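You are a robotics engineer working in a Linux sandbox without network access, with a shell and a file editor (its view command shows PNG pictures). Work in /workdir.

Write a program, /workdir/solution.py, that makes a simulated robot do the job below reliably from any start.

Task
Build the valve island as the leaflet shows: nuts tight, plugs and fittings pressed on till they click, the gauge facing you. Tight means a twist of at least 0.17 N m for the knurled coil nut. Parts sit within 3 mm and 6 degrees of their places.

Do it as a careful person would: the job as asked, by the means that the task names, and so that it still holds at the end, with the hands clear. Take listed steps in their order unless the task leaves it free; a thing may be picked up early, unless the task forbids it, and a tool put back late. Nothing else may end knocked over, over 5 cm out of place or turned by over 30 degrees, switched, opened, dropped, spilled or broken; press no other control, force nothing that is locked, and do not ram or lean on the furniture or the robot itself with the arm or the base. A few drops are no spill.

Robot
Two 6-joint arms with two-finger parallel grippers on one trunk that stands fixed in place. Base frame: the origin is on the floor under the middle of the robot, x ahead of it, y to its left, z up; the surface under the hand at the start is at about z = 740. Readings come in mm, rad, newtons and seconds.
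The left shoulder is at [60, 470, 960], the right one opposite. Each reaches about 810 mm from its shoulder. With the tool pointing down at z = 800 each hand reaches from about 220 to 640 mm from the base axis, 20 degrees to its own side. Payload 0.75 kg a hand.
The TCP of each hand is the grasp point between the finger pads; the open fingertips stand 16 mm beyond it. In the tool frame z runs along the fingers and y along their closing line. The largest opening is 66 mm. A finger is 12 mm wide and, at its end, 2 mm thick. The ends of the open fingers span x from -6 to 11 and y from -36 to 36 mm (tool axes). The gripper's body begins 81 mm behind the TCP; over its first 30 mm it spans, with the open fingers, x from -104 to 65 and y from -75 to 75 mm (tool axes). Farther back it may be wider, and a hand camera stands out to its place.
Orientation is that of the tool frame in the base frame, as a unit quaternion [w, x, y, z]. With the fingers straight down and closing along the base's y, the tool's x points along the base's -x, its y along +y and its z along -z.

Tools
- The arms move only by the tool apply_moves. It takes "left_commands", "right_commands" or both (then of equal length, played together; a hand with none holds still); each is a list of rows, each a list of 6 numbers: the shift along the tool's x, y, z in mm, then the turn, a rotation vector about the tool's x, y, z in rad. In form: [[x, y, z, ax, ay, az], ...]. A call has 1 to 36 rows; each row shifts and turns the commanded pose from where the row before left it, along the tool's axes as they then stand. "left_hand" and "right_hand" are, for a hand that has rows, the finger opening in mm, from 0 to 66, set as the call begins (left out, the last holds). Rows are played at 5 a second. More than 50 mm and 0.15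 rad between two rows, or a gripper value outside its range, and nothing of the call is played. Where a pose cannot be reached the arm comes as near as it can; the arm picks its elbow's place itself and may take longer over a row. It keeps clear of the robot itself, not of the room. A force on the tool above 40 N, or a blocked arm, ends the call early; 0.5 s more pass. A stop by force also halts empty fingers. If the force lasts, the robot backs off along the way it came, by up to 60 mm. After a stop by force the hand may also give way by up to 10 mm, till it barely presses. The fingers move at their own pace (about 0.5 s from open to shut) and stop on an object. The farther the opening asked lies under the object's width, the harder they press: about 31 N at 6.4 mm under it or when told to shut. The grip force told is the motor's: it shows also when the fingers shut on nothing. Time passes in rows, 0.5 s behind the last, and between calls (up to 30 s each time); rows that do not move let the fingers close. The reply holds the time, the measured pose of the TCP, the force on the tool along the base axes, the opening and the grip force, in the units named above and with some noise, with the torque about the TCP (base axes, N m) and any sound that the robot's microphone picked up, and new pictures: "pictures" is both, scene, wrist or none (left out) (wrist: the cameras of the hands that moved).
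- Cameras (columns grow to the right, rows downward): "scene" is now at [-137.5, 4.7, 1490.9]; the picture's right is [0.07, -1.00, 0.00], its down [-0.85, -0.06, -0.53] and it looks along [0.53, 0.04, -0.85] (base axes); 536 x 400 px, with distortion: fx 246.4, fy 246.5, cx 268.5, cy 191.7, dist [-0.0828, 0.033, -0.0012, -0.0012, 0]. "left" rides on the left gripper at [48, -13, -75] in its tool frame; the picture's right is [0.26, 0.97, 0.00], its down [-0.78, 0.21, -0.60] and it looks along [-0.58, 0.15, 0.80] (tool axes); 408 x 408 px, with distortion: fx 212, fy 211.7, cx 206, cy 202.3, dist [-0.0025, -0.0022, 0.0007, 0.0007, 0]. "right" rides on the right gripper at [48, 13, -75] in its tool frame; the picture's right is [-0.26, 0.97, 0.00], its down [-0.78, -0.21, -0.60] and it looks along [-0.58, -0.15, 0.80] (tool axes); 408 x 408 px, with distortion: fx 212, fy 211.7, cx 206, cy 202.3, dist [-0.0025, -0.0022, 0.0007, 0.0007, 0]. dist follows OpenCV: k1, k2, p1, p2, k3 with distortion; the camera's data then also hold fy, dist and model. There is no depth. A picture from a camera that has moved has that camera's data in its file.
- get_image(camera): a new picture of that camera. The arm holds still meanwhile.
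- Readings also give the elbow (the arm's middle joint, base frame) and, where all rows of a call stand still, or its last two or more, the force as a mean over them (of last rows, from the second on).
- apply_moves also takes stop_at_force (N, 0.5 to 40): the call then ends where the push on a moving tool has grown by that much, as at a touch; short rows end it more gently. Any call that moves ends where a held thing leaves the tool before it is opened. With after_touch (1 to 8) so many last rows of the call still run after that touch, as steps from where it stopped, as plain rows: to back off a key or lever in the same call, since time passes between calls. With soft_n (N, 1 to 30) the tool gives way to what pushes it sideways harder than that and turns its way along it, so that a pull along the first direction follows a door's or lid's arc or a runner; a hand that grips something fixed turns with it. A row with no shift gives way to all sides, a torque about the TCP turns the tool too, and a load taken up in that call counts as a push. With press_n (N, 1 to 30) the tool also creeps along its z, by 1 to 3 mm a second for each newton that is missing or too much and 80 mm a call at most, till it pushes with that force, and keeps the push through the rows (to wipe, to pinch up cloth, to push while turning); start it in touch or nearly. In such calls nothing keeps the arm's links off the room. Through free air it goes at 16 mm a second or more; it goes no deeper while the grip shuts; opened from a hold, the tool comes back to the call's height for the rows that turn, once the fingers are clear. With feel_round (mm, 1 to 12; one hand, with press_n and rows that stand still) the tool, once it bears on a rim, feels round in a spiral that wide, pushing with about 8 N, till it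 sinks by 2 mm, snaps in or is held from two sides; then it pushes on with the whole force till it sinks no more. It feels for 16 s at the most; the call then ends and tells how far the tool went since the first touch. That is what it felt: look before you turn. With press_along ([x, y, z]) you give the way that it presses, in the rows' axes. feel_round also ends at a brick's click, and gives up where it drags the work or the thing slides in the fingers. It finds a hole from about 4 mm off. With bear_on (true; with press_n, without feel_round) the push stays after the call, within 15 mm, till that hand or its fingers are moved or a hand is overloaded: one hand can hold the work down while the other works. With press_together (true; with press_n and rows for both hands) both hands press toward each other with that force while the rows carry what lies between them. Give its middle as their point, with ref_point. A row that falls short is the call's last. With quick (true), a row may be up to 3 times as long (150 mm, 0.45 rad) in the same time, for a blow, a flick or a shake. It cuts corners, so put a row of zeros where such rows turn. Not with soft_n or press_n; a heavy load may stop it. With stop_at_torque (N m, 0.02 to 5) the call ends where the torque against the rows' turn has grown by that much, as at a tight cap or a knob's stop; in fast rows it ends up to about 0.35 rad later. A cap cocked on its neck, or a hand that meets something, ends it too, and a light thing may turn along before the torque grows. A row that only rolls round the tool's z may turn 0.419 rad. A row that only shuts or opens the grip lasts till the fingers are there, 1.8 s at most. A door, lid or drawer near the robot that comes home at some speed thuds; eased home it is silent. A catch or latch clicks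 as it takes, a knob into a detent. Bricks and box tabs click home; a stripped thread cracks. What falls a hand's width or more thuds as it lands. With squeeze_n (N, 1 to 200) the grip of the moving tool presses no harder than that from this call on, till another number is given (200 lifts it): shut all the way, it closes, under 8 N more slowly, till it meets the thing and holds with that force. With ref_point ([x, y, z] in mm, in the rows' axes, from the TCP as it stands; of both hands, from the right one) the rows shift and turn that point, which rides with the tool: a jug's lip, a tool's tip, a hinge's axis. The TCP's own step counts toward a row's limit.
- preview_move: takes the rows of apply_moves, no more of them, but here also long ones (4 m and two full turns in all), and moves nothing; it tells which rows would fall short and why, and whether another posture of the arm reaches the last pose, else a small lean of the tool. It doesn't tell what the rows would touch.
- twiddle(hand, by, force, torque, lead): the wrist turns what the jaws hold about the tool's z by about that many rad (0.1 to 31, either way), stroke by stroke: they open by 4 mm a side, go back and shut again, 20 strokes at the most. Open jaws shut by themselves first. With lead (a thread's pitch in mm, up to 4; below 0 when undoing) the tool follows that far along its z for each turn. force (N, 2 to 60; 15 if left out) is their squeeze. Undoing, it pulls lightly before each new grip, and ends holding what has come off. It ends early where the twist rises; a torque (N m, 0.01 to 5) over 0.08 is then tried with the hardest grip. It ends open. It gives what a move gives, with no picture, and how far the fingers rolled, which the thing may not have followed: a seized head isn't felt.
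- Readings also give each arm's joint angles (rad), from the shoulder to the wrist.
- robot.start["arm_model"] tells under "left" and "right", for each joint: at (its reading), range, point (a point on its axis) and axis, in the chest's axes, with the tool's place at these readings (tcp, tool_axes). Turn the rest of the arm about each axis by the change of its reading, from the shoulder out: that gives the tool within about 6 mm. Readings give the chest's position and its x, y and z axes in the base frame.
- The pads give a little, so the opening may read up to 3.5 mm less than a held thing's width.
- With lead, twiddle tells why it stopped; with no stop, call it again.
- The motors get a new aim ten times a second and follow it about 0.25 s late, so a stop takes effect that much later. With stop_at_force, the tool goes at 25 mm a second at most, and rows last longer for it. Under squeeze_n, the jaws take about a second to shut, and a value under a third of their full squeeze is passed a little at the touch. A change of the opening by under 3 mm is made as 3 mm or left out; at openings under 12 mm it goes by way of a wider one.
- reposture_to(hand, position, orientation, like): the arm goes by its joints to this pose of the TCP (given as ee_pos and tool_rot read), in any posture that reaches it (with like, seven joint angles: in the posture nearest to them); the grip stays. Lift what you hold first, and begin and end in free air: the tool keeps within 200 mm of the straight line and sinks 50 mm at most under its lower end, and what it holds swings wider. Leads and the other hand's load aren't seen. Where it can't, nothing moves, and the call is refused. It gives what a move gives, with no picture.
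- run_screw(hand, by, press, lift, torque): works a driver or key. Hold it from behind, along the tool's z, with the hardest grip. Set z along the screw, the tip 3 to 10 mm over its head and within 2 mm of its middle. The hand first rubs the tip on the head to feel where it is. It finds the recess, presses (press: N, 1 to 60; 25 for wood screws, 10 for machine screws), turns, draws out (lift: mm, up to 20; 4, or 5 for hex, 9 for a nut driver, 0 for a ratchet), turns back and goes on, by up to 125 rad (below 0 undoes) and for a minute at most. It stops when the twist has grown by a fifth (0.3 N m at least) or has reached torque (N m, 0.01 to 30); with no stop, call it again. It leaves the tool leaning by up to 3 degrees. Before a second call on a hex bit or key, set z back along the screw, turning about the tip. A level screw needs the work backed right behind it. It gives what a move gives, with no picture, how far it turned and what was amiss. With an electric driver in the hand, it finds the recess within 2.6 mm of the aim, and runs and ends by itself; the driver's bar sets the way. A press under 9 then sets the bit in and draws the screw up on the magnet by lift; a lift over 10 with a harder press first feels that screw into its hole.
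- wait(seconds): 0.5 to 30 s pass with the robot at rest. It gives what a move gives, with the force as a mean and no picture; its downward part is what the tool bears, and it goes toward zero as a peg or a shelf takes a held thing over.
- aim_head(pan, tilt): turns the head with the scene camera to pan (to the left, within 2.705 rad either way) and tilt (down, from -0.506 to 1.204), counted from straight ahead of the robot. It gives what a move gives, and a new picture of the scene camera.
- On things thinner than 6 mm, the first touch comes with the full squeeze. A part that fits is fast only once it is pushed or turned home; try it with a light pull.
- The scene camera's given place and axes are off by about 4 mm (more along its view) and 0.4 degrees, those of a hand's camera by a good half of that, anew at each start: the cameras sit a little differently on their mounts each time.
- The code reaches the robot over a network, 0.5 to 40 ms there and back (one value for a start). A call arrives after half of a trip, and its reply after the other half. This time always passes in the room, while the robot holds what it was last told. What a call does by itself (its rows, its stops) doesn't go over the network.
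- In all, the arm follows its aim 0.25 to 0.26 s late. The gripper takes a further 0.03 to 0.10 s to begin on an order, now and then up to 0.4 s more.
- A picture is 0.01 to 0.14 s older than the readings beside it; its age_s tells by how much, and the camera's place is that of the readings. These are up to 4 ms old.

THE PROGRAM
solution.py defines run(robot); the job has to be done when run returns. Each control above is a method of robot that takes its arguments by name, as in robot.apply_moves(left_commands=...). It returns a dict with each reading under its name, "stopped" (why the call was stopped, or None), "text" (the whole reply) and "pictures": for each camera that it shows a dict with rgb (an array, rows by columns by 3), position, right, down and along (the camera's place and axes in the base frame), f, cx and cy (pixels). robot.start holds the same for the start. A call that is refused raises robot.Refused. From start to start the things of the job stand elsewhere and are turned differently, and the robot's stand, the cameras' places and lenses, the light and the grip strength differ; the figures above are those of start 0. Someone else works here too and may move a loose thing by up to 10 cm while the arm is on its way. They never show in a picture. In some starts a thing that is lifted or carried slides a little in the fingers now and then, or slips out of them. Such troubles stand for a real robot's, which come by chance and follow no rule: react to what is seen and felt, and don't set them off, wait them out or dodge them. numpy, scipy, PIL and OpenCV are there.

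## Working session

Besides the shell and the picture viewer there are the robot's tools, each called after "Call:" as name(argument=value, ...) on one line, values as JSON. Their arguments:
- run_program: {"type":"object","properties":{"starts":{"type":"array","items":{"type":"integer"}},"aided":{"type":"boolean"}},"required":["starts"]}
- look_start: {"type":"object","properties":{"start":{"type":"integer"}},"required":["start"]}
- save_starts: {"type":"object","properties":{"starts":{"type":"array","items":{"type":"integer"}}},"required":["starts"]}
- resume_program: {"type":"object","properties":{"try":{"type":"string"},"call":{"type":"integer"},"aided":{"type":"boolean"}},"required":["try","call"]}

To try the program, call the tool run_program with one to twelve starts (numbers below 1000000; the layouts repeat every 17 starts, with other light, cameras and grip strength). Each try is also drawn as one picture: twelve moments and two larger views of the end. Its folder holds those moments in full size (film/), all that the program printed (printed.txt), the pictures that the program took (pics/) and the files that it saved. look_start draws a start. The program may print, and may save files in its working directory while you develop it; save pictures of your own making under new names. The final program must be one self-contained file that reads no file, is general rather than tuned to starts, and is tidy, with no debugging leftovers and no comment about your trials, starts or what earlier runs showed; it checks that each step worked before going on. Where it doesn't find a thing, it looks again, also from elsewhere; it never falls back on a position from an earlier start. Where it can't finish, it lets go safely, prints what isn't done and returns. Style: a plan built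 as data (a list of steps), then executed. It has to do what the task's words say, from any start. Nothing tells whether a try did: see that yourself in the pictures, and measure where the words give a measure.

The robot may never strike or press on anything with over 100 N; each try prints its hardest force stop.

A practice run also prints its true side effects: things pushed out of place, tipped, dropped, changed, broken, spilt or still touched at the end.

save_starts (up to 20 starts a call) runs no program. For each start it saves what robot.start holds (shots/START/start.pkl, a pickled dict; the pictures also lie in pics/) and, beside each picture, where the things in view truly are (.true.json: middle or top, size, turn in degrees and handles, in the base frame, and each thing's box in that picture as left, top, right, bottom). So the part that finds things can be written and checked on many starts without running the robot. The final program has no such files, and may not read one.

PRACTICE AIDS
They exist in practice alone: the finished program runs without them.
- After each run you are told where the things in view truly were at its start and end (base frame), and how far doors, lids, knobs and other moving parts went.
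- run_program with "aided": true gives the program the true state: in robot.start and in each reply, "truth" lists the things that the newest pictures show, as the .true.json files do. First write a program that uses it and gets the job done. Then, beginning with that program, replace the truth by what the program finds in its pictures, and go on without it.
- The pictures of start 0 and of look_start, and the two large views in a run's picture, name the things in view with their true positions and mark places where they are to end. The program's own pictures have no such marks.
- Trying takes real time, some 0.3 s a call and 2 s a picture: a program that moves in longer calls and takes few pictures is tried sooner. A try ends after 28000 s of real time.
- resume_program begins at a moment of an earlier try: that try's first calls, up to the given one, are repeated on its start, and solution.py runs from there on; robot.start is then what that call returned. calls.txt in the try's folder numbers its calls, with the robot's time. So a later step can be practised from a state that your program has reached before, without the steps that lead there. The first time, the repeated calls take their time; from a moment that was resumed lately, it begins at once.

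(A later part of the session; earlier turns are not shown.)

Call:
run_program(starts=[0,1,2,3])

```text
start 0: the program ran to its end; ended at 1578 s after 780 calls; force stops 0; side effects: none; picture: runs/023_start0/film.png
truly, at the start (base frame, mm): blue valve middle [379.0, 102.0, 753.0], turned -88.0 degrees; solenoid coil middle [624.0, 258.0, 755.0], turned -58.0 degrees; green valve middle [394.0, 237.0, 753.0], turned -106.0 degrees; solenoid coil middle [471.0, 71.0, 755.0], turned -78.0 degrees; red valve middle [377.0, 147.0, 753.0], turned -90.0 degrees; solenoid coil middle [585.0, 139.0, 755.0], turned -113.0 degrees; knurled coil nut middle [397.0, -220.0, 748.0], turned 121.0 degrees; coil plug middle [464.0, -199.0, 754.0], turned -125.0 degrees; knurled coil nut middle [477.0, -314.0, 748.0], turned 72.0 degrees; coil plug middle [527.0, -311.0, 754.0], turned -113.0 degrees; knurled coil nut middle [445.0, -249.0, 748.0], turned 88.0 degrees; coil plug middle [499.0, -247.0, 754.0], turned -75.0 degrees; bronze silencer middle [605.0, -250.0, 770.0], turned -68.0 degrees; bronze silencer middle [631.0, -315.0, 770.0], turned -68.0 degrees; stem elbow middle [660.0, -235.0, 765.0], turned -68.0 degrees; pressure gauge middle [683.0, -294.0, 778.0], turned -68.0 degrees
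truly, at the end (base frame, mm): blue valve middle [577.0, 2.0, 781.0], turned -90.0 degrees; solenoid coil middle [575.0, 3.0, 809.0], turned -91.0 degrees; green valve middle [577.0, -52.0, 781.0], turned -90.0 degrees; solenoid coil middle [576.0, -52.0, 809.0], turned -90.0 degrees; red valve middle [577.0, -108.0, 781.0], turned -90.0 degrees; solenoid coil middle [576.0, -107.0, 809.0], turned -90.0 degrees; knurled coil nut middle [591.0, -108.0, 832.0], turned 20.0 degrees; coil plug middle [553.0, 3.0, 819.0], turned -91.0 degrees; knurled coil nut middle [591.0, -53.0, 832.0], turned -180.0 degrees; coil plug middle [553.0, -52.0, 819.0], turned -91.0 degrees; knurled coil nut middle [591.0, 3.0, 832.0], turned 16.0 degrees; coil plug middle [553.0, -107.0, 819.0], turned -91.0 degrees; bronze silencer middle [599.0, 53.0, 791.0], turned 137.0 degrees; bronze silencer middle [555.0, 53.0, 791.0], turned -10.0 degrees; stem elbow middle [551.0, -164.0, 786.0], turned -91.0 degrees; pressure gauge middle [749.0, -330.0, 750.0], turned -169.0 degrees
Stopped: fit rear right gauge: there is no place to set the gauge down.
Not done: fit rear right gauge.

start 1: the program ran to its end; ended at 1815 s after 871 calls; force stops 0; side effects: none; picture: runs/023_start1/film.png
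truly, at the start (base frame, mm): blue valve middle [479.0, 92.0, 753.0], turned -80.0 degrees; solenoid coil middle [474.0, 220.0, 755.0], turned -80.0 degrees; green valve middle [445.0, 284.0, 753.0], turned -108.0 degrees; solenoid coil middle [658.0, 199.0, 755.0], turned -123.0 degrees; red valve middle [363.0, 74.0, 753.0], turned -112.0 degrees; solenoid coil middle [565.0, 182.0, 755.0], turned -72.0 degrees; knurled coil nut middle [472.0, -158.0, 748.0], turned 124.0 degrees; coil plug middle [407.0, -117.0, 754.0], turned -52.0 degrees; knurled coil nut middle [432.0, -252.0, 748.0], turned 54.0 degrees; coil plug middle [483.0, -305.0, 754.0], turned -85.0 degrees; knurled coil nut middle [407.0, -354.0, 748.0], turned 116.0 degrees; coil plug middle [517.0, -249.0, 754.0], turned -80.0 degrees; bronze silencer middle [599.0, -267.0, 770.0], turned -69.0 degrees; bronze silencer middle [624.0, -332.0, 770.0], turned -69.0 degrees; stem elbow middle [654.0, -253.0, 765.0], turned -69.0 degrees; pressure gauge middle [676.0, -313.0, 778.0], turned -69.0 degrees
truly, at the end (base frame, mm): blue valve middle [577.0, 3.0, 781.0], turned -90.0 degrees; solenoid coil middle [575.0, -52.0, 809.0], turned -92.0 degrees; green valve middle [577.0, -53.0, 781.0], turned -90.0 degrees; solenoid coil middle [576.0, -107.0, 809.0], turned -90.0 degrees; red valve middle [577.0, -107.0, 781.0], turned -90.0 degrees; solenoid coil middle [576.0, 3.0, 809.0], turned -89.0 degrees; knurled coil nut middle [591.0, 3.0, 832.0], turned -158.0 degrees; coil plug middle [553.0, -107.0, 819.0], turned -90.0 degrees; knurled coil nut middle [591.0, -52.0, 832.0], turned -35.0 degrees; coil plug middle [553.0, -52.0, 819.0], turned -90.0 degrees; knurled coil nut middle [591.0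, -108.0, 832.0], turned 33.0 degrees; coil plug middle [553.0, 3.0, 819.0], turned -90.0 degrees; bronze silencer middle [599.0, 52.0, 791.0], turned -77.0 degrees; bronze silencer middle [555.0, 52.0, 791.0], turned -3.0 degrees; stem elbow middle [551.0, -164.0, 786.0], turned -92.0 degrees; pressure gauge middle [603.0, -157.0, 800.0], turned -90.0 degrees
The valve island is built.

start 2: the program ran to its end; ended at 1614 s after 820 calls; force stops 0; side effects: none; picture: runs/023_start2/film.png
truly, at the start (base frame, mm): blue valve middle [419.0, 15.0, 753.0], turned -58.0 degrees; solenoid coil middle [527.0, 276.0, 755.0], turned -90.0 degrees; green valve middle [389.0, 201.0, 753.0], turned -118.0 degrees; solenoid coil middle [605.0, 221.0, 755.0], turned -75.0 degrees; red valve middle [516.0, 142.0, 753.0], turned -86.0 degrees; solenoid coil middle [632.0, 133.0, 755.0], turned -102.0 degrees; knurled coil nut middle [394.0, -216.0, 748.0], turned 88.0 degrees; coil plug middle [486.0, -152.0, 754.0], turned -125.0 degrees; knurled coil nut middle [403.0, -320.0, 748.0], turned 118.0 degrees; coil plug middle [555.0, -302.0, 754.0], turned -80.0 degrees; knurled coil nut middle [475.0, -272.0, 748.0], turned 98.0 degrees; coil plug middle [468.0, -365.0, 754.0], turned -104.0 degrees; bronze silencer middle [612.0, -246.0, 770.0], turned -89.0 degrees; bronze silencer middle [613.0, -316.0, 770.0], turned -89.0 degrees; stem elbow middle [668.0, -252.0, 765.0], turned -89.0 degrees; pressure gauge middle [669.0, -315.0, 778.0], turned -89.0 degrees
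truly, at the end (base frame, mm): blue valve middle [577.0, 3.0, 781.0], turned -91.0 degrees; solenoid coil middle [575.0, -52.0, 809.0], turned -92.0 degrees; green valve middle [577.0, -53.0, 781.0], turned -90.0 degrees; solenoid coil middle [576.0, 2.0, 809.0], turned -89.0 degrees; red valve middle [577.0, -107.0, 781.0], turned -89.0 degrees; solenoid coil middle [576.0, -107.0, 809.0], turned -90.0 degrees; knurled coil nut middle [591.0, -52.0, 832.0], turned -7.0 degrees; coil plug middle [553.0, 2.0, 819.0], turned -90.0 degrees; knurled coil nut middle [591.0, -107.0, 832.0], turned 12.0 degrees; coil plug middle [555.0, -302.0, 754.0], turned -80.0 degrees; knurled coil nut middle [591.0, 2.0, 832.0], turned -168.0 degrees; coil plug middle [468.0, -365.0, 754.0], turned -104.0 degrees; bronze silencer middle [612.0, -246.0, 770.0], turned -89.0 degrees; bronze silencer middle [613.0, -316.0, 770.0], turned -89.0 degrees; stem elbow middle [668.0, -252.0, 765.0], turned -89.0 degrees; pressure gauge middle [669.0, -315.0, 778.0], turned -89.0 degrees
Stopped: fit blue plug: the blue plug is not home.
Not done: fit blue plug, fit green plug, fit red plug, fit rear left silencer, fit front left silencer, fit front right elbow, fit rear right gauge.

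start 3: the program ran to its end; ended at 1624 s after 812 calls; force stops 0; side effects: none; picture: runs/023_start3/film.png
truly, at the start (base frame, mm): blue valve middle [383.0, 26.0, 753.0], turned -115.0 degrees; solenoid coil middle [689.0, 267.0, 755.0], turned -82.0 degrees; green valve middle [468.0, 277.0, 753.0], turned -51.0 degrees; solenoid coil middle [456.0, 115.0, 755.0], turned -74.0 degrees; red valve middle [406.0, 195.0, 753.0], turned -94.0 degrees; solenoid coil middle [547.0, 165.0, 755.0], turned -100.0 degrees; knurled coil nut middle [484.0, -156.0, 748.0], turned 126.0 degrees; coil plug middle [503.0, -238.0, 754.0], turned -84.0 degrees; knurled coil nut middle [404.0, -191.0, 748.0], turned 69.0 degrees; coil plug middle [568.0, -267.0, 754.0], turned -103.0 degrees; knurled coil nut middle [470.0, -318.0, 748.0], turned 117.0 degrees; coil plug middle [563.0, -358.0, 754.0], turned -55.0 degrees; bronze silencer middle [650.0, -256.0, 770.0], turned -102.0 degrees; bronze silencer middle [636.0, -324.0, 770.0], turned -102.0 degrees; stem elbow middle [704.0, -274.0, 765.0], turned -102.0 degrees; pressure gauge middle [690.0, -336.0, 778.0], turned -102.0 degrees
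truly, at the end (base frame, mm): blue valve middle [577.0, 2.0, 781.0], turned -90.0 degrees; solenoid coil middle [575.0, -107.0, 809.0], turned -90.0 degrees; green valve middle [577.0, -52.0, 781.0], turned -90.0 degrees; solenoid coil middle [576.0, 3.0, 809.0], turned -89.0 degrees; red valve middle [577.0, -107.0, 781.0], turned -90.0 degrees; solenoid coil middle [576.0, -52.0, 809.0], turned -90.0 degrees; knurled coil nut middle [591.0, 3.0, 832.0], turned 53.0 degrees; coil plug middle [503.0, -238.0, 754.0], turned -84.0 degrees; knurled coil nut middle [591.0, -107.0, 832.0], turned -43.0 degrees; coil plug middle [553.0, 2.0, 819.0], turned -91.0 degrees; knurled coil nut middle [591.0, -52.0, 832.0], turned -172.0 degrees; coil plug middle [563.0, -358.0, 754.0], turned -55.0 degrees; bronze silencer middle [650.0, -256.0, 770.0], turned -102.0 degrees; bronze silencer middle [636.0, -324.0, 770.0], turned -102.0 degrees; stem elbow middle [704.0, -274.0, 765.0], turned -102.0 degrees; pressure gauge middle [690.0, -336.0, 778.0], turned -102.0 degrees
Stopped: fit blue plug: the blue plug is not home.
Not done: fit blue plug, fit green plug, fit red plug, fit rear left silencer, fit front left silencer, fit front right elbow, fit rear right gauge.
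```

```bash
cd /workdir && for s in 2 3; do echo "## $s"; awk '/===== fit blue plug/{f=1} f' runs/023_start$s/out.txt | cut -c1-220 | head -60; done
```

```text
## 2
[631 p96 t1345 c45] ===== fit blue plug
[631 p96 t1345 c45] STEP fit blue plug 1
[631 p96 t1345 c46] take plug right 2.7 [ 483.28 -154.37  740.14] [ 0.  0. 17.] True
[634 p97 t1352 c46]   match plug 0.91 (array([ 482.36, -156.12,  738.84]), -36, 0)
[636 p97 t1355 c46]   miss [-0.82  0.78 -0.85] 30.2
[637 p97 t1356 c46]   shut 20.9 32.8
[641 p98 t1362 c46]   hold 0.85 107 [-0.44  0.38  0.27 -0.25 -0.86  0.04]
[641 p98 t1362 c47]   register False 0.84 635 [-0.73 -0.01 -0.9  -0.14 -0.1   0.08]
[643 p99 t1363 c47]   hold 0.91 104 [ 0.   -0.04  0.15 -0.37  0.01 -0.03]
[643 p99 t1363 c47]   register False 0.81 635 [-0.13  0.2  -0.22 -0.19 -0.37  0.06]
[644 p99 t1364 c47]    low [-0.32  1.29  7.38] [0.33 0.11] 0 0 [2.1 2.3 2.4] 20.9 []
[645 p99 t1367 c47]    low [0.78 0.1  6.68] [ 0.46 -0.41] 1 0 [-10.1 -13.3   4.8] 20.9 []
[646 p99 t1370 c47]    low [ 0.38 -1.15  1.54] [ 0.15 -0.45] 0 2 [ -8.9 -12.    3.8] 20.9 []
[647 p99 t1372 c47]    low [ 0.39 -0.84  1.36] [ 0.15 -0.45] 1 8 [6.6 9.8 5. ] 20.9 []
[648 p99 t1374 c47]    low [ 0.57 -0.82  1.19] [ 0.15 -0.45] 2 11 [-7.6 -8.5 14.2] 20.9 []
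[649 p99 t1377 c47]   >> apply_moves None ['heard: snap']
[649 p99 t1377 c47]    low [ 0.73 -1.22 -0.14] [ 0.15 -0.45] 0 14 [ -9.  -11.2  17.6] 20.9 ['heard: snap']
[652 p99 t1381 c47] lost plug
[653 p100 t1381 c47]   register False 0.87 674 [ 0.53 -0.13  0.89 -0.08 -0.19 -0.06]
[653 p100 t1381 c48]   inspect blue plug 0.93 103 [-0.85 -0.47  2.62 -0.15  0.17  1.44]
[653 p100 t1381 c48] TROUBLE the blue plug is not home
[654 p100 t1383 c48] STEP fit blue plug 2
[654 p100 t1383 c48] take plug right 2.8 [552.64   1.05 807.01] [ 0.  0. 17.] True
[657 p101 t1385 c48]   match plug 0.92 (array([552.11,   0.55, 806.86]), 2, 0)
[659 p101 t1389 c48]   miss [-0.08 -0.13 -2.17] 30.2
[660 p101 t1390 c48]   shut 20.9 33.3
[661 p101 t1391 c48]   >> apply_moves None ['heard: pop']
[664 p102 t1393 c48]   hold 0.8 106 [-1.07  0.41  1.71 -0.94  0.48  1.11]
[664 p102 t1393 c49]   register False 0.81 571 [-0.56 -0.13 -0.71 -0.31 -0.2   0.04]
[666 p103 t1395 c49]   hold 0.78 102 [-0.09  0.06  0.22 -0.4  -0.12 -0.54]
[666 p103 t1395 c49]   register False 0.8 614 [ 0.49 -0.5  -0.71 -0.1  -0.25 -0.01]
[667 p103 t1396 c49]    low [ 1.27 -0.43 11.85] [ 0.55 -0.61] 0 0 [0.3 2.3 2.1] 20.9 []
[668 p103 t1398 c49]    low [-0.28 -0.68  5.39] [ 0.04 -0.44] 0 0 [ -8.2 -12.6   2.5] 20.9 []
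[669 p103 t1401 c49]    low [-0.16 -0.25  2.32] [ 0.15 -0.17] 0 0 [-10.7 -15.    3.4] 20.9 []
[670 p103 t1403 c49]    low [-0.11 -0.05  2.16] [ 0.15 -0.17] 1 8 [7.3 9.8 4.7] 20.9 []
[671 p103 t1406 c49]    low [-0.08 -0.07  1.97] [ 0.15 -0.17] 2 11 [-5.8 -6.7 12. ] 20.9 []
[672 p103 t1408 c49]   >> apply_moves None ['heard: snap']
[672 p103 t1408 c49]    low [-0.1  -0.43  0.54] [ 0.15 -0.17] 0 14 [-5.9 -7.9 16.5] 20.9 ['heard: snap']
[675 p103 t1412 c49] lost plug
[676 p104 t1412 c49]   register False 0.84 693 [-0.43  0.74  1.03  0.05 -0.15  0.05]
[676 p104 t1412 c50]   inspect blue plug 0.87 103 [-0.86 -0.29  2.39  0.47  0.23  1.35]
[676 p104 t1412 c50] TROUBLE the blue plug is not home
[677 p104 t1414 c50] STEP fit blue plug 3
[677 p104 t1414 c50] take plug right 2.9 [552.63   1.23 806.78] [ 0.  0. 17.] True
[680 p105 t1416 c50]   match plug 0.85 (array([552.59,   0.37, 807.11]), 3, 1)
[682 p105 t1419 c50]   miss [ 0.09 -1.11 -3.31] 30.2
[683 p105 t1420 c50]   shut 20.9 33.2
[684 p105 t1421 c50]   >> apply_moves None ['heard: pop']
[687 p106 t1424 c50]   hold 0.85 98 [-1.42  0.55  1.17 -1.73 -0.04  0.45]
[687 p106 t1424 c50]   register False 0.83 544 [-0.42 -0.4  -0.93 -0.17 -0.17  0.09]
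[689 p107 t1425 c51]   hold 0.77 91 [-0.09 -0.03  0.36 -0.44  0.03  0.12]
[689 p107 t1425 c51]   register False 0.8 559 [ 0.02 -0.26 -0.29 -0.07 -0.25 -0.03]
[690 p107 t1426 c51]    low [ 0.89  1.13 14.43] [-0.56  0.01] 0 0 [ 8.4 12.9 -4.2] 20.9 []
[691 p107 t1427 c51]    low [-0.84 -0.73  5.91] [-0.92 -0.45] 0 0 [-4.6 -5.8  2.1] 20.9 []
[692 p107 t1429 c51]    low [-0.02 -0.65  2.37] [-0.58 -0.15] 0 0 [-4.8 -7.5  2.4] 20.9 []
[693 p107 t1432 c51]    low [ 0.1  -0.15  2.06] [-0.58 -0.15] 1 8 [6.6 9.7 3.4] 20.9 []
[694 p107 t1434 c51]    low [ 0.3  -0.06  1.97] [-0.58 -0.15] 2 11 [-6.4 -8.3 10.9] 20.9 []
[695 p107 t1437 c51]   >> apply_moves None ['heard: snap']
[695 p107 t1437 c51]    low [ 0.39 -0.54  0.56] [-0.58 -0.15] 0 14 [-7.6 -9.2 17.4] 20.9 ['heard: snap']
[698 p107 t1440 c51] lost plug
## 3
[618 p96 t1338 c47] ===== fit blue plug
[618 p96 t1338 c47] STEP fit blue plug 1
[618 p96 t1338 c47] take plug right 3.6 [ 573.24 -257.83  740.02] [ 0.  0. 17.] True
[621 p97 t1344 c48]   match plug 0.92 (array([ 574.16, -258.78,  739.54]), -14, 0)
[623 p97 t1347 c48]   miss [ 0.24 -0.14 -0.5 ] 30.2
[624 p97 t1348 c48]   shut 20.9 32.4
[628 p98 t1354 c48]   hold 0.78 80 [ 0.5   0.23  0.49 -0.56 -0.7  -0.41]
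[628 p98 t1354 c48]   register False 0.83 535 [-0.46 -0.12 -0.7  -0.28  0.07 -0.25]
[630 p99 t1356 c48]   hold 0.86 94 [-0.03  0.02  0.08 -0.15  0.08  0.05]
[630 p99 t1356 c49]   register False 0.83 597 [-0.07 -0.15 -0.27 -0.2  -0.04  0.02]
[631 p99 t1356 c49]    low [-1.68  0.52  9.11] [0.13 0.  ] 0 0 [2.  3.1 2.4] 20.9 []
[632 p99 t1359 c49]    low [1.01 0.26 7.69] [ 0.8  -0.21] 0 0 [ -8.1 -11.7   2.6] 20.9 []
[633 p99 t1362 c49]    low [2.67 1.78 7.84] [ 0.39 -0.31] 1 0 [ -8.8 -10.9   5.4] 20.9 []
[634 p99 t1364 c49]    low [-1.25 -1.57  1.96] [-0.68 -1.03] 0 2 [11.8 14.5 -3.7] 20.9 []
[635 p99 t1367 c49]    low [-0.3  -0.78  1.67] [-0.68 -1.03] 1 8 [6.2 8.  5.1] 20.9 []
[636 p99 t1369 c49]    low [-0.73 -1.1   1.28] [-0.68 -1.03] 2 11 [-7.4 -6.7 13.9] 20.9 []
[637 p99 t1372 c49]   >> apply_moves None ['heard: snap']
[637 p99 t1372 c49]    low [ 0.1  -0.9  -0.08] [-0.68 -1.03] 0 14 [-1.4 -1.3 16.3] 20.9 ['heard: snap']
[640 p99 t1375 c49] lost plug
[641 p100 t1375 c49]   register False 0.85 605 [ 0.23  0.09  0.09 -0.   -0.1   0.06]
[641 p100 t1375 c49]   inspect blue plug 0.89 91 [-0.7  -0.85  1.99 -0.36 -0.17  1.88]
[641 p100 t1375 c49] TROUBLE the blue plug is not home
[642 p100 t1377 c49] STEP fit blue plug 2
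[642 p100 t1377 c49] take plug right 2.9 [558.04  11.46 806.39] [ 0.  0. 17.] True
[645 p101 t1380 c50]   match plug 0.91 (array([557.16,  11.15, 806.77]), 1, 1)
[647 p101 t1383 c50]   miss [-0.86  0.57 -3.09] 30.2
[648 p101 t1384 c50]   shut 20.9 33.4
[649 p101 t1385 c50]   >> apply_moves None ['heard: pop']
[652 p102 t1388 c50]   hold 0.75 92 [-0.82  0.38  1.09 -0.27  0.05  0.35]
[652 p102 t1388 c50]   register False 0.82 523 [-0.45  0.09 -0.32 -0.25  0.09 -0.11]
[654 p103 t1389 c51]   hold 0.71 92 [-0.03 -0.04  0.45 -0.29  0.64  0.3 ]
[654 p103 t1389 c51]   register False 0.81 636 [-0.13 -0.31 -0.56 -0.11 -0.08 -0.03]
[655 p103 t1392 c51]    low [0.49 0.99 8.65] [0.44 0.94] 0 0 [ 9.7 12.9 -3.1] 20.9 []
[656 p103 t1395 c51]    low [0.35 3.44 8.38] [0.25 0.54] 1 0 [-5.6 -8.1  4.7] 20.9 []
[657 p103 t1397 c51]    low [-0.27 -1.58  2.53] [ 0.11 -0.84] 0 2 [ -7.6 -11.9   2.6] 20.9 []
[658 p103 t1400 c51]    low [-0.14 -0.69  2.41] [ 0.11 -0.84] 1 8 [6.3 8.5 4.2] 20.9 []
[659 p103 t1402 c51]    low [ 0.16 -0.62  2.14] [ 0.11 -0.84] 2 11 [ -9.5 -11.3  14.9] 20.9 []
[660 p103 t1405 c51]    low [ 0.19 -0.6   1.9 ] [ 0.11 -0.84] 3 14 [-7.8 -8.9 16.7] 20.9 []
[661 p103 t1408 c51]   >> apply_moves None ['heard: snap']
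[661 p103 t1408 c51]    low [-0.31 -1.06  0.66] [ 0.11 -0.84] 0 17 [ 5.7  8.5 10.2] 20.9 ['heard: snap']
[664 p103 t1411 c51] lost plug
[665 p104 t1411 c51]   register False 0.84 650 [ 0.07  0.57  0.41  0.02 -0.1   0.09]
[665 p104 t1411 c52]   inspect blue plug 0.94 136 [-1.17 -0.98  3.42  0.12 -0.26  1.7 ]
[665 p104 t1411 c52] TROUBLE the blue plug is not home
[666 p104 t1413 c52] STEP fit blue plug 3
[666 p104 t1413 c52] take plug right 2.8 [557.56  11.32 807.82] [ 0.  0. 17.] True
[669 p105 t1416 c52]   match plug 0.9 (array([556.45,  11.17, 808.02]), 2, 0)
[671 p105 t1419 c52]   miss [ 0.26 -1.22 -1.72] 30.2
[672 p105 t1420 c52]   shut 20.9 32.9
[673 p105 t1421 c52]   >> apply_moves None ['heard: pop']
[676 p106 t1423 c53]   hold 0.69 84 [-1.45  0.34  2.8  -0.66  0.26  0.22]
[676 p106 t1423 c53]   register False 0.8 523 [-0.39 -0.03 -0.55 -0.28 -0.01 -0.24]
[678 p107 t1425 c53]   hold 0.75 99 [-0.19 -0.    0.52 -0.67  0.12  0.63]
[678 p107 t1425 c53]   register False 0.82 606 [ 0.23 -0.2  -0.35 -0.09 -0.01 -0.02]
[679 p107 t1426 c53]    low [ 0.33 -0.71  7.66] [ 0.26 -0.34] 0 0 [ 5.4  9.1 -1.7] 20.9 []
[680 p107 t1429 c53]    low [-0.24 -0.56  1.96] [ 0.12 -0.06] 0 0 [-2.2  0.   3.3] 20.9 []
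[681 p107 t1431 c53]    low [-0.29 -0.55  1.9 ] [ 0.12 -0.06] 1 8 [6.4 8.3 4.1] 20.9 []
[682 p107 t1434 c53]    low [-0.02 -0.6   1.67] [ 0.12 -0.06] 2 11 [-10.  -10.4  12.8] 20.9 []
[683 p107 t1436 c53]   >> apply_moves None ['heard: snap']
[683 p107 t1436 c53]    low [ 0.29 -0.95  0.07] [ 0.12 -0.06] 0 14 [-6.7 -9.8 16.8] 20.9 ['heard: snap']
```

```bash
cd /workdir && awk '/===== fit rear right gauge/{f=1} f' runs/023_start0/out.txt | cut -c1-220 | head -70; for s in 0 1 2 3; do echo "## $s"; grep -E "TROUBLE" runs/023_start$s/out.txt | cut -c1-200 | head -12; done
```

```text
[734 p114 t1522 c54] ===== fit rear right gauge
[734 p114 t1522 c54] STEP fit rear right gauge 1
[734 p114 t1522 c54] take gauge right 12.8 [ 687.81 -291.97  747.25] [ 0.  0. 42.] True
[737 p115 t1526 c55]   match gauge 0.94 (array([ 689.49, -293.96,  746.76]), 22, 0)
[739 p115 t1529 c55]   miss [ 0.16 -0.47 -0.42] 48.5
[740 p115 t1530 c55]   shut 38.4 30.5
[741 p115 t1531 c55] TROUBLE there is no place to set the gauge down
[742 p115 t1532 c55] TROUBLE in recovery there is no place to set the gauge down
[743 p115 t1534 c55] TROUBLE in recovery there is no place to set the gauge down
[744 p115 t1534 c55] TROUBLE in recovery there is no place to set the gauge down
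[744 p115 t1534 c55] STEP fit rear right gauge 2
[744 p115 t1534 c55] take gauge right 12.8 [ 689.49 -293.96  746.76] [ 0.  0. 42.] True
[747 p116 t1537 c55]   match gauge 0.04 (array([ 687.1 , -300.31,  746.82]), 32, 0)
[747 p116 t1537 c55] lost gauge
[747 p116 t1537 c55] lost block
[747 p116 t1537 c56]   match block 0.6 (array([ 649.98, -272.56,  740.44]), 22, 0)
[747 p116 t1537 c56] TROUBLE the gauge is not where it was
[748 p116 t1538 c56] TROUBLE in recovery there is no place to set the gauge down
[749 p116 t1539 c56] TROUBLE in recovery there is no place to set the gauge down
[750 p116 t1540 c56] TROUBLE in recovery there is no place to set the gauge down
[750 p116 t1540 c56] STEP fit rear right gauge 3
[756 p118 t1551 c57]   register False 0.92 418 [-0.25 -1.26  1.29  0.06 -0.53 -0.28]
[756 p118 t1551 c57]   match gauge 0.01 (array([ 636.47, -309.49,  747.33]), 22, 0)
[756 p118 t1551 c57]   match gauge 0.05 (array([ 607.33, -244.74,  747.35]), 112, 0)
[756 p118 t1551 c57]   match gauge 0.15 (array([ 693.25, -293.43,  747.55]), 109, 0)
[756 p118 t1551 c57]   match gauge 0.0 (array([ 667.59, -226.17,  747.5 ]), -69, 0)
[756 p118 t1551 c58]   match gauge 0.98 (array([ 787.89, -340.67,  748.53]), 145, 90)
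[756 p118 t1551 c58] TROUBLE no hand can bring the gauge to its place
[757 p118 t1553 c58] TROUBLE in recovery there is no place to set the gauge down
[758 p118 t1554 c58] TROUBLE in recovery there is no place to set the gauge down
[759 p118 t1555 c58] TROUBLE in recovery there is no place to set the gauge down
[759 p118 t1555 c58] STEP fit rear right gauge 4
[759 p118 t1555 c58] TROUBLE no hand can bring the gauge to its place
[760 p118 t1556 c58] TROUBLE in recovery there is no place to set the gauge down
[761 p118 t1557 c58] TROUBLE in recovery there is no place to set the gauge down
[762 p118 t1558 c58] TROUBLE in recovery there is no place to set the gauge down
[762 p118 t1558 c58] STEP fit rear right gauge 5
[762 p118 t1558 c58] TROUBLE no hand can bring the gauge to its place
[763 p118 t1559 c58] TROUBLE in recovery there is no place to set the gauge down
[764 p118 t1560 c58] TROUBLE in recovery there is no place to set the gauge down
[765 p118 t1561 c58] TROUBLE in recovery there is no place to set the gauge down
[765 p118 t1561 c58] STEP fit rear right gauge 6
[765 p118 t1561 c59] TROUBLE no hand can bring the gauge to its place
[766 p118 t1562 c59] TROUBLE in recovery there is no place to set the gauge down
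[767 p118 t1563 c59] TROUBLE in recovery there is no place to set the gauge down
[768 p118 t1564 c59] TROUBLE in recovery there is no place to set the gauge down
[768 p118 t1564 c59] STEP fit rear right gauge 7
[768 p118 t1564 c59] TROUBLE no hand can bring the gauge to its place
[769 p118 t1565 c59] TROUBLE in recovery there is no place to set the gauge down
[770 p118 t1566 c59] TROUBLE in recovery there is no place to set the gauge down
[771 p118 t1567 c59] TROUBLE in recovery there is no place to set the gauge down
[771 p118 t1567 c59] STEP fit rear right gauge 8
[771 p118 t1567 c59] TROUBLE no hand can bring the gauge to its place
[772 p118 t1568 c59] TROUBLE in recovery there is no place to set the gauge down
[773 p118 t1569 c59] TROUBLE in recovery there is no place to set the gauge down
[774 p118 t1570 c59] TROUBLE in recovery there is no place to set the gauge down
[775 p118 t1571 c59]   >> apply_moves stopped in row 2 (right hand): the force on the tool changed by as much as was asked; the commanded pose now lies on the row's line, as far along as the tool got ["stopped in row 2 (
[780 p118 t1578 c59] END
## 0
[741 p115 t1531 c55] TROUBLE there is no place to set the gauge down
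[742 p115 t1532 c55] TROUBLE in recovery there is no place to set the gauge down
[743 p115 t1534 c55] TROUBLE in recovery there is no place to set the gauge down
[744 p115 t1534 c55] TROUBLE in recovery there is no place to set the gauge down
[747 p116 t1537 c56] TROUBLE the gauge is not where it was
[748 p116 t1538 c56] TROUBLE in recovery there is no place to set the gauge down
[749 p116 t1539 c56] TROUBLE in recovery there is no place to set the gauge down
[750 p116 t1540 c56] TROUBLE in recovery there is no place to set the gauge down
[756 p118 t1551 c58] TROUBLE no hand can bring the gauge to its place
[757 p118 t1553 c58] TROUBLE in recovery there is no place to set the gauge down
[758 p118 t1554 c58] TROUBLE in recovery there is no place to set the gauge down
[759 p118 t1555 c58] TROUBLE in recovery there is no place to set the gauge down
## 1
[149 p26 t265 c20] TROUBLE the fingers do not get round the red valve
[182 p32 t343 c35] TROUBLE the red valve is not where it was
[653 p101 t1447 c72] TROUBLE the fingers do not get round the plug
[701 p109 t1532 c77] TROUBLE the green plug is not home
## 2
[259 p42 t451 c23] TROUBLE the green coil is not home
[653 p100 t1381 c48] TROUBLE the blue plug is not home
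[676 p104 t1412 c50] TROUBLE the blue plug is not home
[699 p108 t1440 c51] TROUBLE the blue plug is not home
[723 p112 t1473 c53] TROUBLE the blue plug is not home
[746 p116 t1504 c55] TROUBLE the blue plug is not home
[772 p120 t1549 c57] TROUBLE the blue plug is not home
[794 p124 t1578 c59] TROUBLE the blue plug is not home
[817 p128 t1608 c62] TROUBLE the blue plug is not home
## 3
[258 p43 t448 c23] TROUBLE the coil is not where it was
[447 p72 t890 c35] TROUBLE the green nut is not home
[641 p100 t1375 c49] TROUBLE the blue plug is not home
[665 p104 t1411 c52] TROUBLE the blue plug is not home
[687 p108 t1440 c54] TROUBLE the blue plug is not home
[711 p112 t1474 c56] TROUBLE the blue plug is not home
[738 p116 t1516 c59] TROUBLE the blue plug is not home
[764 p120 t1558 c61] TROUBLE the blue plug is not home
[786 p124 t1587 c63] TROUBLE the blue plug is not home
[809 p128 t1618 c65] TROUBLE the blue plug is not home
```

```bash
cd /workdir && for s in 0 1 2 3; do echo "## $s"; grep -E "inspect" runs/023_start$s/out.txt | grep -v nut | cut -c1-130 | head -24; done
```

```text
## 0
[75 p16 t134 c12]   inspect blue valve 0.92 193 [ 1.12 -0.2  -0.48  0.14 -0.01  0.17]
[124 p23 t217 c15]   inspect green valve 0.93 128 [ 0.55  0.   -0.6   0.14  0.03 -0.31]
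[175 p30 t299 c18]   inspect red valve 0.9 182 [-0.02 -0.17 -0.51  0.55  0.06  0.02]
[204 p35 t345 c20]   inspect blue coil 0.93 148 [ 0.36  0.37 -0.17 -0.08 -0.01 -0.44]
[238 p40 t407 c21]   inspect green coil 1.0 205 [ 0.04  0.    0.13 -0.11  0.39  0.07]
[286 p47 t487 c23]   inspect red coil 0.99 168 [ 0.27 -0.69 -0.66 -0.41  0.05 -0.06]
[604 p92 t1311 c43]   inspect blue plug 0.81 166 [-1.46  0.94  1.29  0.83 -1.64  0.39]
[624 p96 t1340 c45]   inspect green plug 0.82 141 [-0.43  0.83  0.94  0.89 -0.57 -0.22]
[646 p100 t1374 c48]   inspect red plug 0.85 122 [-0.09  0.59  0.1   0.93 -0.09  0.6 ]
[685 p106 t1442 c51]   inspect rear left silencer 0.84 61 [ 0.3   0.33 -1.54 -0.38  0.3  -0.01]
[711 p110 t1484 c53]   inspect front left silencer 0.86 70 [ 0.03 -0.1   0.67  0.76 -1.19  0.  ]
[734 p114 t1522 c54]   inspect front right elbow 1.0 59 [ 0.27 -0.02 -0.07  0.07  0.29 -0.32]
## 1
[76 p16 t141 c15]   inspect blue valve 1.0 208 [ 1.24  0.42 -0.38  0.01 -0.51  0.13]
[125 p23 t227 c18]   inspect green valve 0.88 161 [ 0.45 -0.06 -0.7  -0.23 -0.    0.28]
[241 p41 t453 c46]   inspect red valve 0.92 229 [ 0.85  0.07 -0.56 -0.6   0.12 -0.04]
[271 p46 t505 c47]   inspect blue coil 0.91 147 [ 1.04  0.45 -0.54 -0.02 -0.48 -0.48]
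[320 p53 t587 c51]   inspect green coil 1.0 252 [-0.43 -0.37  0.5   0.03  0.16  0.45]
[368 p60 t668 c53]   inspect red coil 0.96 177 [-0.12  0.02 -0.31 -0.33  0.34  0.76]
[677 p105 t1490 c75]   inspect blue plug 0.81 145 [-0.25  0.33  0.85  0.72 -0.25  0.58]
[701 p109 t1532 c77]   inspect green plug 0.94 130 [-0.68  0.32  1.54 -0.06 -0.4   0.15]
[724 p113 t1569 c79]   inspect green plug 0.85 148 [-0.66  1.13  0.75  0.34 -0.6   0.08]
[752 p119 t1612 c84]   inspect red plug 0.91 146 [ 0.45  0.87 -0.11  0.86 -0.11  1.01]
[797 p125 t1697 c88]   inspect rear left silencer 0.79 67 [-0.23  1.11 -1.28  0.16 -0.34 -0.  ]
[822 p129 t1736 c89]   inspect front left silencer 0.93 63 [-0.4   0.52 -2.36  0.    0.89 -0.  ]
[847 p133 t1779 c91]   inspect front right elbow 0.95 59 [ 0.12 -0.32  0.48  0.2   0.14 -1.4 ]
[869 p137 t1811 c92]   inspect rear right gauge 0.95 137 [-0.06 -0.11 -0.36  0.59  0.25  0.1 ]
## 2
[71 p16 t126 c13]   inspect blue valve 0.78 149 [ 0.27  0.14 -0.39  0.13  0.02 -0.89]
[122 p23 t219 c16]   inspect green valve 0.87 150 [ 0.36 -0.3  -0.85  0.26 -0.21  0.  ]
[179 p30 t318 c18]   inspect red valve 0.9 180 [ 0.76  0.5  -0.13  0.66  0.09  0.64]
[211 p35 t372 c20]   inspect blue coil 0.93 161 [ 1.02  0.12 -0.1   0.29 -0.05  0.76]
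[259 p42 t451 c23]   inspect green coil 0.98 182 [ 0.11  0.13  1.61  0.08 -0.93  0.35]
[288 p47 t493 c24]   inspect green coil 0.97 175 [-0.44  0.18  1.04 -0.05 -0.76  0.34]
[334 p54 t568 c26]   inspect red coil 0.99 218 [ 0.92 -0.37 -0.65 -0.09  0.03 -0.16]
[653 p100 t1381 c48]   inspect blue plug 0.93 103 [-0.85 -0.47  2.62 -0.15  0.17  1.44]
[676 p104 t1412 c50]   inspect blue plug 0.87 103 [-0.86 -0.29  2.39  0.47  0.23  1.35]
[699 p108 t1440 c51]   inspect blue plug 0.95 138 [-1.   -0.58  3.26 -0.02 -0.06  1.42]
[723 p112 t1473 c53]   inspect blue plug 0.92 107 [-0.92 -0.28  2.88  0.16  0.04  1.31]
[746 p116 t1504 c55]   inspect blue plug 0.94 136 [-0.86 -0.65  2.83 -0.26  0.04  1.26]
[772 p120 t1549 c57]   inspect blue plug 0.88 86 [-0.8   0.31  2.44  0.72  0.12 -0.7 ]
[794 p124 t1578 c59]   inspect blue plug 0.91 93 [-0.81  0.33  2.43  0.69  0.25 -0.77]
[817 p128 t1608 c62]   inspect blue plug 0.89 87 [-0.54  0.18  1.98  0.78  0.11 -0.58]
## 3
[75 p16 t135 c12]   inspect blue valve 0.83 151 [ 0.41  0.36 -0.39  0.21 -0.14  0.2 ]
[125 p23 t229 c15]   inspect green valve 0.99 136 [ 0.41  0.26 -0.68  0.26 -0.51  0.04]
[179 p30 t319 c18]   inspect red valve 0.93 124 [ 0.32  0.08 -0.41  0.59 -1.47  0.46]
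[208 p35 t365 c19]   inspect blue coil 0.95 155 [ 0.65 -0.19 -0.23  0.12 -0.07  0.08]
[253 p42 t438 c22]   inspect green coil 0.95 187 [ 0.03  0.35  0.04 -0.05  0.1  -0.15]
[310 p52 t541 c27]   inspect red coil 0.97 206 [-0.17  0.41 -0.43  0.29 -0.01  0.19]
[641 p100 t1375 c49]   inspect blue plug 0.89 91 [-0.7  -0.85  1.99 -0.36 -0.17  1.88]
[665 p104 t1411 c52]   inspect blue plug 0.94 136 [-1.17 -0.98  3.42  0.12 -0.26  1.7 ]
[687 p108 t1440 c54]   inspect blue plug 0.94 137 [-1.15 -0.95  3.45 -0.05 -0.34  0.86]
[711 p112 t1474 c56]   inspect blue plug 0.93 138 [-0.93 -0.92  2.62 -0.1  -0.12  0.79]
[738 p116 t1516 c59]   inspect blue plug 0.94 137 [-1.   -1.01  2.98 -0.48 -0.22  0.83]
[764 p120 t1558 c61]   inspect blue plug 0.93 134 [-0.69 -0.11  3.55  0.48  0.13 -1.67]
[786 p124 t1587 c63]   inspect blue plug 0.93 136 [-0.8   0.1   2.1   0.41  0.09 -1.71]
[809 p128 t1618 c65]   inspect blue plug 0.88 85 [-0.63  0.    1.87  0.85  0.02 -0.86]
```

```bash
cd /workdir && awk '/===== fit blue nut/{f=1} /===== fit green nut/{f=0} f' runs/023_start0/out.txt | cut -c1-160 | head -90
```

```text
[286 p47 t487 c23] ===== fit blue nut
[286 p47 t487 c23] STEP fit blue nut 1
[286 p47 t487 c24] take nut right 4.9 [ 450.31 -250.33  739.99] [0.  0.  8.5] True
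[289 p48 t496 c24]   match nut 0.78 (array([ 449.86, -249.56,  739.94]), 110, 0)
[291 p48 t499 c24]   miss [ 0.13 -0.49  0.13] 31.6
[292 p48 t500 c24]   shut 22.8 30.7
[296 p49 t508 c24]   hold 0.78 61 [-0.29 -0.37  0.72  0.61 -0.19 -0.53]
[296 p49 t508 c24]   register False 0.84 312 [-0.06  0.94 -0.28 -0.4   0.28 -0.1 ]
[298 p50 t509 c24]   hold 0.81 62 [-0.14 -0.04  0.03  0.08 -0.57 -0.07]
[298 p50 t509 c24]   register False 0.75 367 [ 0.04  0.32 -0.34  0.08  0.12  0.19]
[299 p50 t510 c24]    low [-0.79 -1.43 12.22] [0.36 0.63] 0 0 [-12.7  -9.    2.1] 22.8 []
[300 p50 t512 c24]    low [ 0.3  -0.55  9.39] [0.68 1.2 ] 0 0 [-10.9  -8.8   1.6] 22.8 []
[301 p50 t515 c24]    low [ 0.68 -0.63  7.47] [0.68 1.2 ] 0 0 [12.2  7.6 -0.2] 22.8 []
[305 p50 t520 c24] lost nut
[306 p51 t520 c24]   register False 0.84 289 [-0.15  0.62 -0.42 -0.41 -0.37  0.04]
[306 p51 t520 c24]   inspect blue nut 0.79 66 [-0.84 -0.4   8.13  0.42  0.14 -0.  ]
[306 p51 t520 c24] ===== tighten blue nut
[306 p51 t520 c24] STEP tighten blue nut 1
[306 p51 t520 c25] tighten left [ -2. -78.] 130.0
[311 p52 t530 c25]   register False 0.81 313 [ 0.17  0.69 -0.22 -0.2  -0.17 -0.05]
[311 p52 t530 c25]   inspect blue nut 0.78 66 [ 0.04 -0.3   7.66  0.23 -0.85 -0.  ]
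[313 p52 t536 c25]    stroke 7.66 0.165 22.0 []
[315 p52 t543 c25]    stroke 7.4 0.127 22.2 []
[317 p52 t551 c25]    stroke 7.13 0.127 22.4 []
[319 p52 t558 c25]    stroke 6.87 0.165 22.4 []
[321 p52 t566 c25]    stroke 6.61 0.096 22.8 []
[324 p53 t570 c25]   register False 0.66 428 [ 0.91 -0.36 -0.16 -0.11  0.34 -0.03]
[324 p53 t570 c25]   inspect blue nut 0.78 68 [ 0.56 -0.05  5.94  0.16 -0.09 -0.  ]
[325 p53 t574 c25]    stroke 5.94 0.165 23.0 []
[327 p53 t582 c25]    stroke 5.68 0.125 23.0 []
[329 p53 t590 c25]    stroke 5.41 0.185 22.6 []
[331 p53 t597 c25]    stroke 5.15 0.17 22.4 []
[333 p53 t605 c25]    stroke 4.89 0.198 22.0 []
[336 p54 t609 c25]   register False 0.62 424 [ 0.07  0.25 -0.3   0.05  0.28  0.06]
[336 p54 t609 c25]   inspect blue nut 0.77 67 [ 0.41  0.06  4.71  0.06 -0.34  0.  ]
[337 p54 t614 c25]    stroke 4.71 0.233 22.2 []
[339 p54 t621 c25]    stroke 4.45 0.144 22.4 []
[341 p54 t629 c25]    stroke 4.18 0.196 22.6 []
[343 p54 t636 c25]    stroke 3.92 0.127 22.8 []
[345 p54 t644 c26]    stroke 3.65 0.217 23.0 []
[348 p55 t649 c26]   register False 0.63 432 [ 0.2   0.17 -0.26  0.08  0.1  -0.01]
[348 p55 t649 c26]   inspect blue nut 0.8 66 [ 0.34  0.09  3.37  0.27 -0.22  0.  ]
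[349 p55 t653 c26]    stroke 3.37 0.122 22.4 []
[351 p55 t661 c26]    stroke 3.1 0.122 22.2 []
[353 p55 t668 c26]    stroke 2.84 0.155 22.0 []
[355 p55 t676 c26]    stroke 2.58 0.168 22.2 []
[357 p55 t684 c26]    stroke 2.31 0.119 22.4 []
[360 p56 t688 c26]   register False 0.62 439 [ 0.17 -0.32  0.2  -0.04  0.04  0.32]
[360 p56 t688 c26]   inspect blue nut 0.8 70 [ 0.36  0.26  2.07  0.09 -0.19  0.  ]
[361 p56 t692 c26]    stroke 2.07 0.132 22.8 []
[363 p56 t700 c26]    stroke 1.81 0.14 22.8 []
[365 p56 t708 c26]    stroke 1.54 0.171 22.4 []
[367 p56 t715 c26]    stroke 1.28 0.163 22.0 []
[369 p56 t723 c26]    stroke 1.02 0.144 22.2 []
[372 p57 t728 c27]   register False 0.57 413 [-0.33  0.46 -0.31 -0.   -0.09  0.1 ]
[372 p57 t728 c27]   inspect blue nut 0.8 71 [ 0.63  0.09  0.78  0.28 -0.34  0.  ]
[373 p57 t732 c27]    stroke 0.78 0.173 22.2 []
[376 p58 t736 c27]   register False 0.62 444 [ 0.16 -0.06 -0.07  0.04  0.07  0.26]
[376 p58 t736 c27]   inspect blue nut 0.87 77 [ 0.56  0.27  0.5   0.29 -0.44  0.  ]
[377 p58 t740 c27]    stroke 0.5 0.156 22.0 []
[380 p59 t745 c27]   register False 0.64 447 [-0.1  -0.06  0.05 -0.02 -0.1  -0.  ]
[380 p59 t745 c27]   inspect blue nut 0.8 71 [ 0.53  0.13  0.25  0.1  -0.23 -0.  ]
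[381 p59 t749 c27]    stroke 0.25 0.361 22.2 []
[384 p60 t754 c27]   register False 0.62 417 [-1.   -0.43  0.6  -0.09 -0.18 -0.58]
[384 p60 t754 c28]   inspect blue nut 0.79 69 [ 0.83  0.09 -0.16  0.07 -0.14  0.  ]
[385 p60 t758 c28]    stroke -0.16 0.226 22.8 []
[388 p61 t762 c28]   register False 0.65 451 [-0.2   0.16  0.24 -0.11 -0.15 -0.  ]
[388 p61 t762 c28]   inspect blue nut 0.78 69 [ 0.82  0.2  -0.16  0.19 -0.11  0.  ]
[389 p61 t766 c28]    stroke -0.16 0.254 23.0 []
[392 p62 t770 c28]   register False 0.65 452 [-0.07  0.   -0.02 -0.1  -0.1  -0.12]
[392 p62 t770 c28]   inspect blue nut 0.81 71 [ 0.89  0.13 -0.16  0.07 -0.1   0.  ]
[393 p62 t775 c28]    stroke -0.16 0.305 23.0 []
[396 p63 t779 c28]   register False 0.64 447 [-0.22 -0.04  0.06  0.04 -0.16 -0.14]
[396 p63 t779 c28]   inspect blue nut 0.79 69 [ 0.93  0.1  -0.19  0.11 -0.1   0.  ]
```

```bash
cd /workdir && awk '/===== fit red valve/{f=1} /===== fit blue coil/{f=0} f' runs/023_start1/out.txt | cut -c1-170 | grep -v " low " | head -90; awk '/===== fit blue plug/{f=1} /===== fit green plug/{f=0} f' runs/023_start1/out.txt | cut -c1-170 | head -24
```

```text
[125 p23 t227 c18] ===== fit red valve
[125 p23 t227 c18] STEP fit red valve 1
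[125 p23 t227 c19] take red valve left 10.4 [374.77  70.88 739.74] [-5.  0. 17.] False
[130 p24 t239 c20]   match red valve 1.0 (array([374.71,  70.7 , 738.33]), -22, 0)
[132 p24 t242 c20]   miss [-3.18  2.36 -1.93] 36.8
[133 p24 t243 c20]   shut 27.1 32.9
[134 p24 t244 c20] put down red valve [384.1  50.  740. ] 10.3
[137 p25 t247 c20]   hold 0.93 157 [ 0.41  0.1  -0.21  0.45  0.47 -0.69]
[139 p25 t249 c20]   landed [ 0.42  0.63 -1.06  0.2  -0.06 -0.12]
[142 p25 t253 c20] take red valve right 1.1 [384.52  50.63 740.  ] [-5.  0. 17.] True
[147 p26 t262 c20]   match red valve 0.91 (array([385.23,  50.07, 740.86]), 0, 0)
[149 p26 t265 c20]   miss [0.89 2.37 4.11] 36.8
[149 p26 t265 c20] lost red valve
[149 p26 t265 c20] TROUBLE the fingers do not get round the red valve
[150 p26 t267 c20] STEP fit red valve 2
[156 p28 t276 c20]   register False 0.83 1039 [ 0.5   0.7   1.47 -0.18  0.38 -0.16]
[156 p28 t276 c22]   match red valve 1.0 (array([357.55,  50.13, 765.45]), 180, 180)
[156 p28 t276 c27] take red valve left 21.8 [357.55  50.13 765.45] [-5.  0. 17.] False
[159 p29 t286 c28]   match red valve 1.0 (array([356.37,  50.42, 764.5 ]), 180, 180)
[161 p29 t290 c28]   miss [ 1.1  -1.58  2.21] 36.8
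[162 p29 t291 c28]   shut 27.1 33.2
[163 p29 t292 c28] put down red valve [440.   -16.98 758.  ] 20.4
[166 p30 t300 c28]   hold 0.81 146 [-0.75  0.54  1.07 -0.11 -1.46 -0.33]
[168 p30 t302 c28]   landed [ 0.41 -0.61  0.53  0.23 -0.11 -0.13]
[171 p30 t305 c28] take red valve right 3.2 [439.39 -17.5  758.  ] [-5.  0. 21.] True
[176 p31 t319 c28]   match red valve 0.97 (array([439.49, -37.34, 758.87]), 92, 90)
[176 p31 t319 c35] take red valve left 11.9 [439.49 -37.34 758.87] [-5.  0. 17.] False
[182 p32 t343 c35]   match red valve 0.39 (array([439.  , -41.54, 756.27]), 83, 90)
[182 p32 t343 c35] lost red valve
[182 p32 t343 c35] TROUBLE the red valve is not where it was
[183 p32 t344 c35] STEP fit red valve 3
[189 p34 t353 c36]   register False 0.92 975 [-0.24  0.91  1.77  0.14  0.32  0.07]
[189 p34 t353 c37]   match red valve 1.0 (array([441.72, -41.16, 785.57]), 47, 90)
[189 p34 t353 c44] take red valve left 11.9 [441.72 -41.16 785.57] [-5.  0. 17.] False
[194 p35 t370 c44]   match red valve 0.93 (array([439.68, -42.4 , 785.06]), 36, 90)
[196 p35 t374 c44]   miss [-0.31 -1.09  0.12] 36.8
[197 p35 t375 c44]   shut 27.1 32.9
[198 p35 t376 c44] put down red valve [443.65  43.62 740.  ] 11.2
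[202 p36 t386 c44]   hold 0.97 169 [-1.32  0.26  1.02 -0.31 -0.52  0.54]
[204 p36 t388 c44]   landed [ 1.11  1.56 -0.79  0.07 -0.19  0.04]
[207 p36 t392 c45] take red valve right 1.2 [442.43  45.1  740.  ] [-5.  0. 17.] True
[212 p37 t401 c45]   match red valve 0.93 (array([442.15,  49.64, 739.74]), 75, 1)
[214 p37 t404 c45]   miss [0.72 1.59 0.82] 36.8
[215 p37 t405 c45]   shut 27.1 32.9
[219 p38 t411 c45]   hold 0.87 248 [-0.43 -0.14 -0.24  0.12 -0.18  0.58]
[219 p38 t411 c45]   register False 0.84 342 [ 0.44 -0.62 -1.73  0.07  0.37 -0.01]
[221 p39 t412 c45]   hold 0.87 248 [ 0.01 -0.   -0.08  0.03 -0.01  0.01]
[221 p39 t412 c45]   register False 0.85 386 [ 0.06  0.27 -0.21  0.32  0.08  0.47]
[237 p40 t449 c45]   hold 0.86 226 [ 0.02 -0.09  0.09  0.04 -0.09  0.04]
[237 p40 t449 c46]   register False 0.69 268 [-0.15  0.46 -0.1   0.07  0.26 -0.18]
[240 p40 t453 c46] lost red valve
[241 p41 t453 c46]   register False 0.8 454 [ 0.02 -0.42  0.45  0.06  0.02  0.31]
[241 p41 t453 c46]   inspect red valve 0.92 229 [ 0.85  0.07 -0.56 -0.6   0.12 -0.04]
[648 p100 t1438 c72] ===== fit blue plug
[648 p100 t1438 c72] STEP fit blue plug 1
[648 p100 t1438 c72] take plug right 2.7 [ 409.58 -110.74  740.15] [ 0.  0. 17.] True
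[651 p101 t1444 c72]   match plug 0.75 (array([ 410.34, -110.91,  739.33]), -51, 0)
[653 p101 t1447 c72]   miss [ 2.61  2.55 14.13] 30.2
[653 p101 t1447 c72] lost plug
[653 p101 t1447 c72] TROUBLE the fingers do not get round the plug
[654 p101 t1448 c72] STEP fit blue plug 2
[654 p101 t1448 c72] take plug right 6.4 [ 521.47 -245.73  739.8 ] [ 0.  0. 17.] True
[657 p102 t1456 c73]   match plug 0.82 (array([ 522.01, -245.13,  740.75]), 10, 0)
[659 p102 t1459 c73]   miss [-0.87 -1.46 -0.12] 30.2
[660 p102 t1460 c73]   shut 20.9 33.2
[664 p103 t1467 c73]   hold 0.71 95 [-1.34  0.15  1.08  0.18 -0.93  0.33]
[664 p103 t1467 c74]   register False 0.77 1037 [ 0.76  0.25  0.59 -0.22  0.57  0.02]
[666 p104 t1469 c74]   hold 0.71 92 [ 0.05  0.13 -0.17 -0.55  0.22  0.04]
[666 p104 t1469 c75]   register False 0.73 973 [ 0.63 -0.7  -0.52  0.16  0.6  -0.18]
[667 p104 t1470 c75]    low [-0.26 -0.89  8.09] [ 0.85 -1.07] 0 0 [ -9.6 -12.    0.9] 20.9 []
[668 p104 t1473 c75]    low [-0.63  0.28  3.62] [ 0.96 -0.71] 0 0 [-8.4 -9.9  0.3] 20.9 []
[669 p104 t1475 c75]    low [0.02 0.94 2.49] [ 0.96 -0.71] 0 0 [-10.8 -11.5   3.5] 20.9 []
[670 p104 t1478 c75]    low [0.03 1.05 2.38] [ 0.96 -0.71] 1 8 [ 9.1 11.4  4.9] 20.9 []
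[671 p104 t1481 c75]    low [-0.01  1.11  1.76] [ 0.96 -0.71] 2 11 [ 0.4  2.2 14.5] 20.9 []
[672 p104 t1483 c75]    low [-0.12  0.82  1.72] [ 0.96 -0.71] 3 14 [-6.2 -6.9 16.5] 20.9 []
[673 p104 t1486 c75]   >> apply_moves None ['heard: snap']
[673 p104 t1486 c75]    low [-0.35  0.79  0.68] [ 0.96 -0.71] 0 17 [7.1 9.5 9. ] 20.9 ['heard: snap']
```

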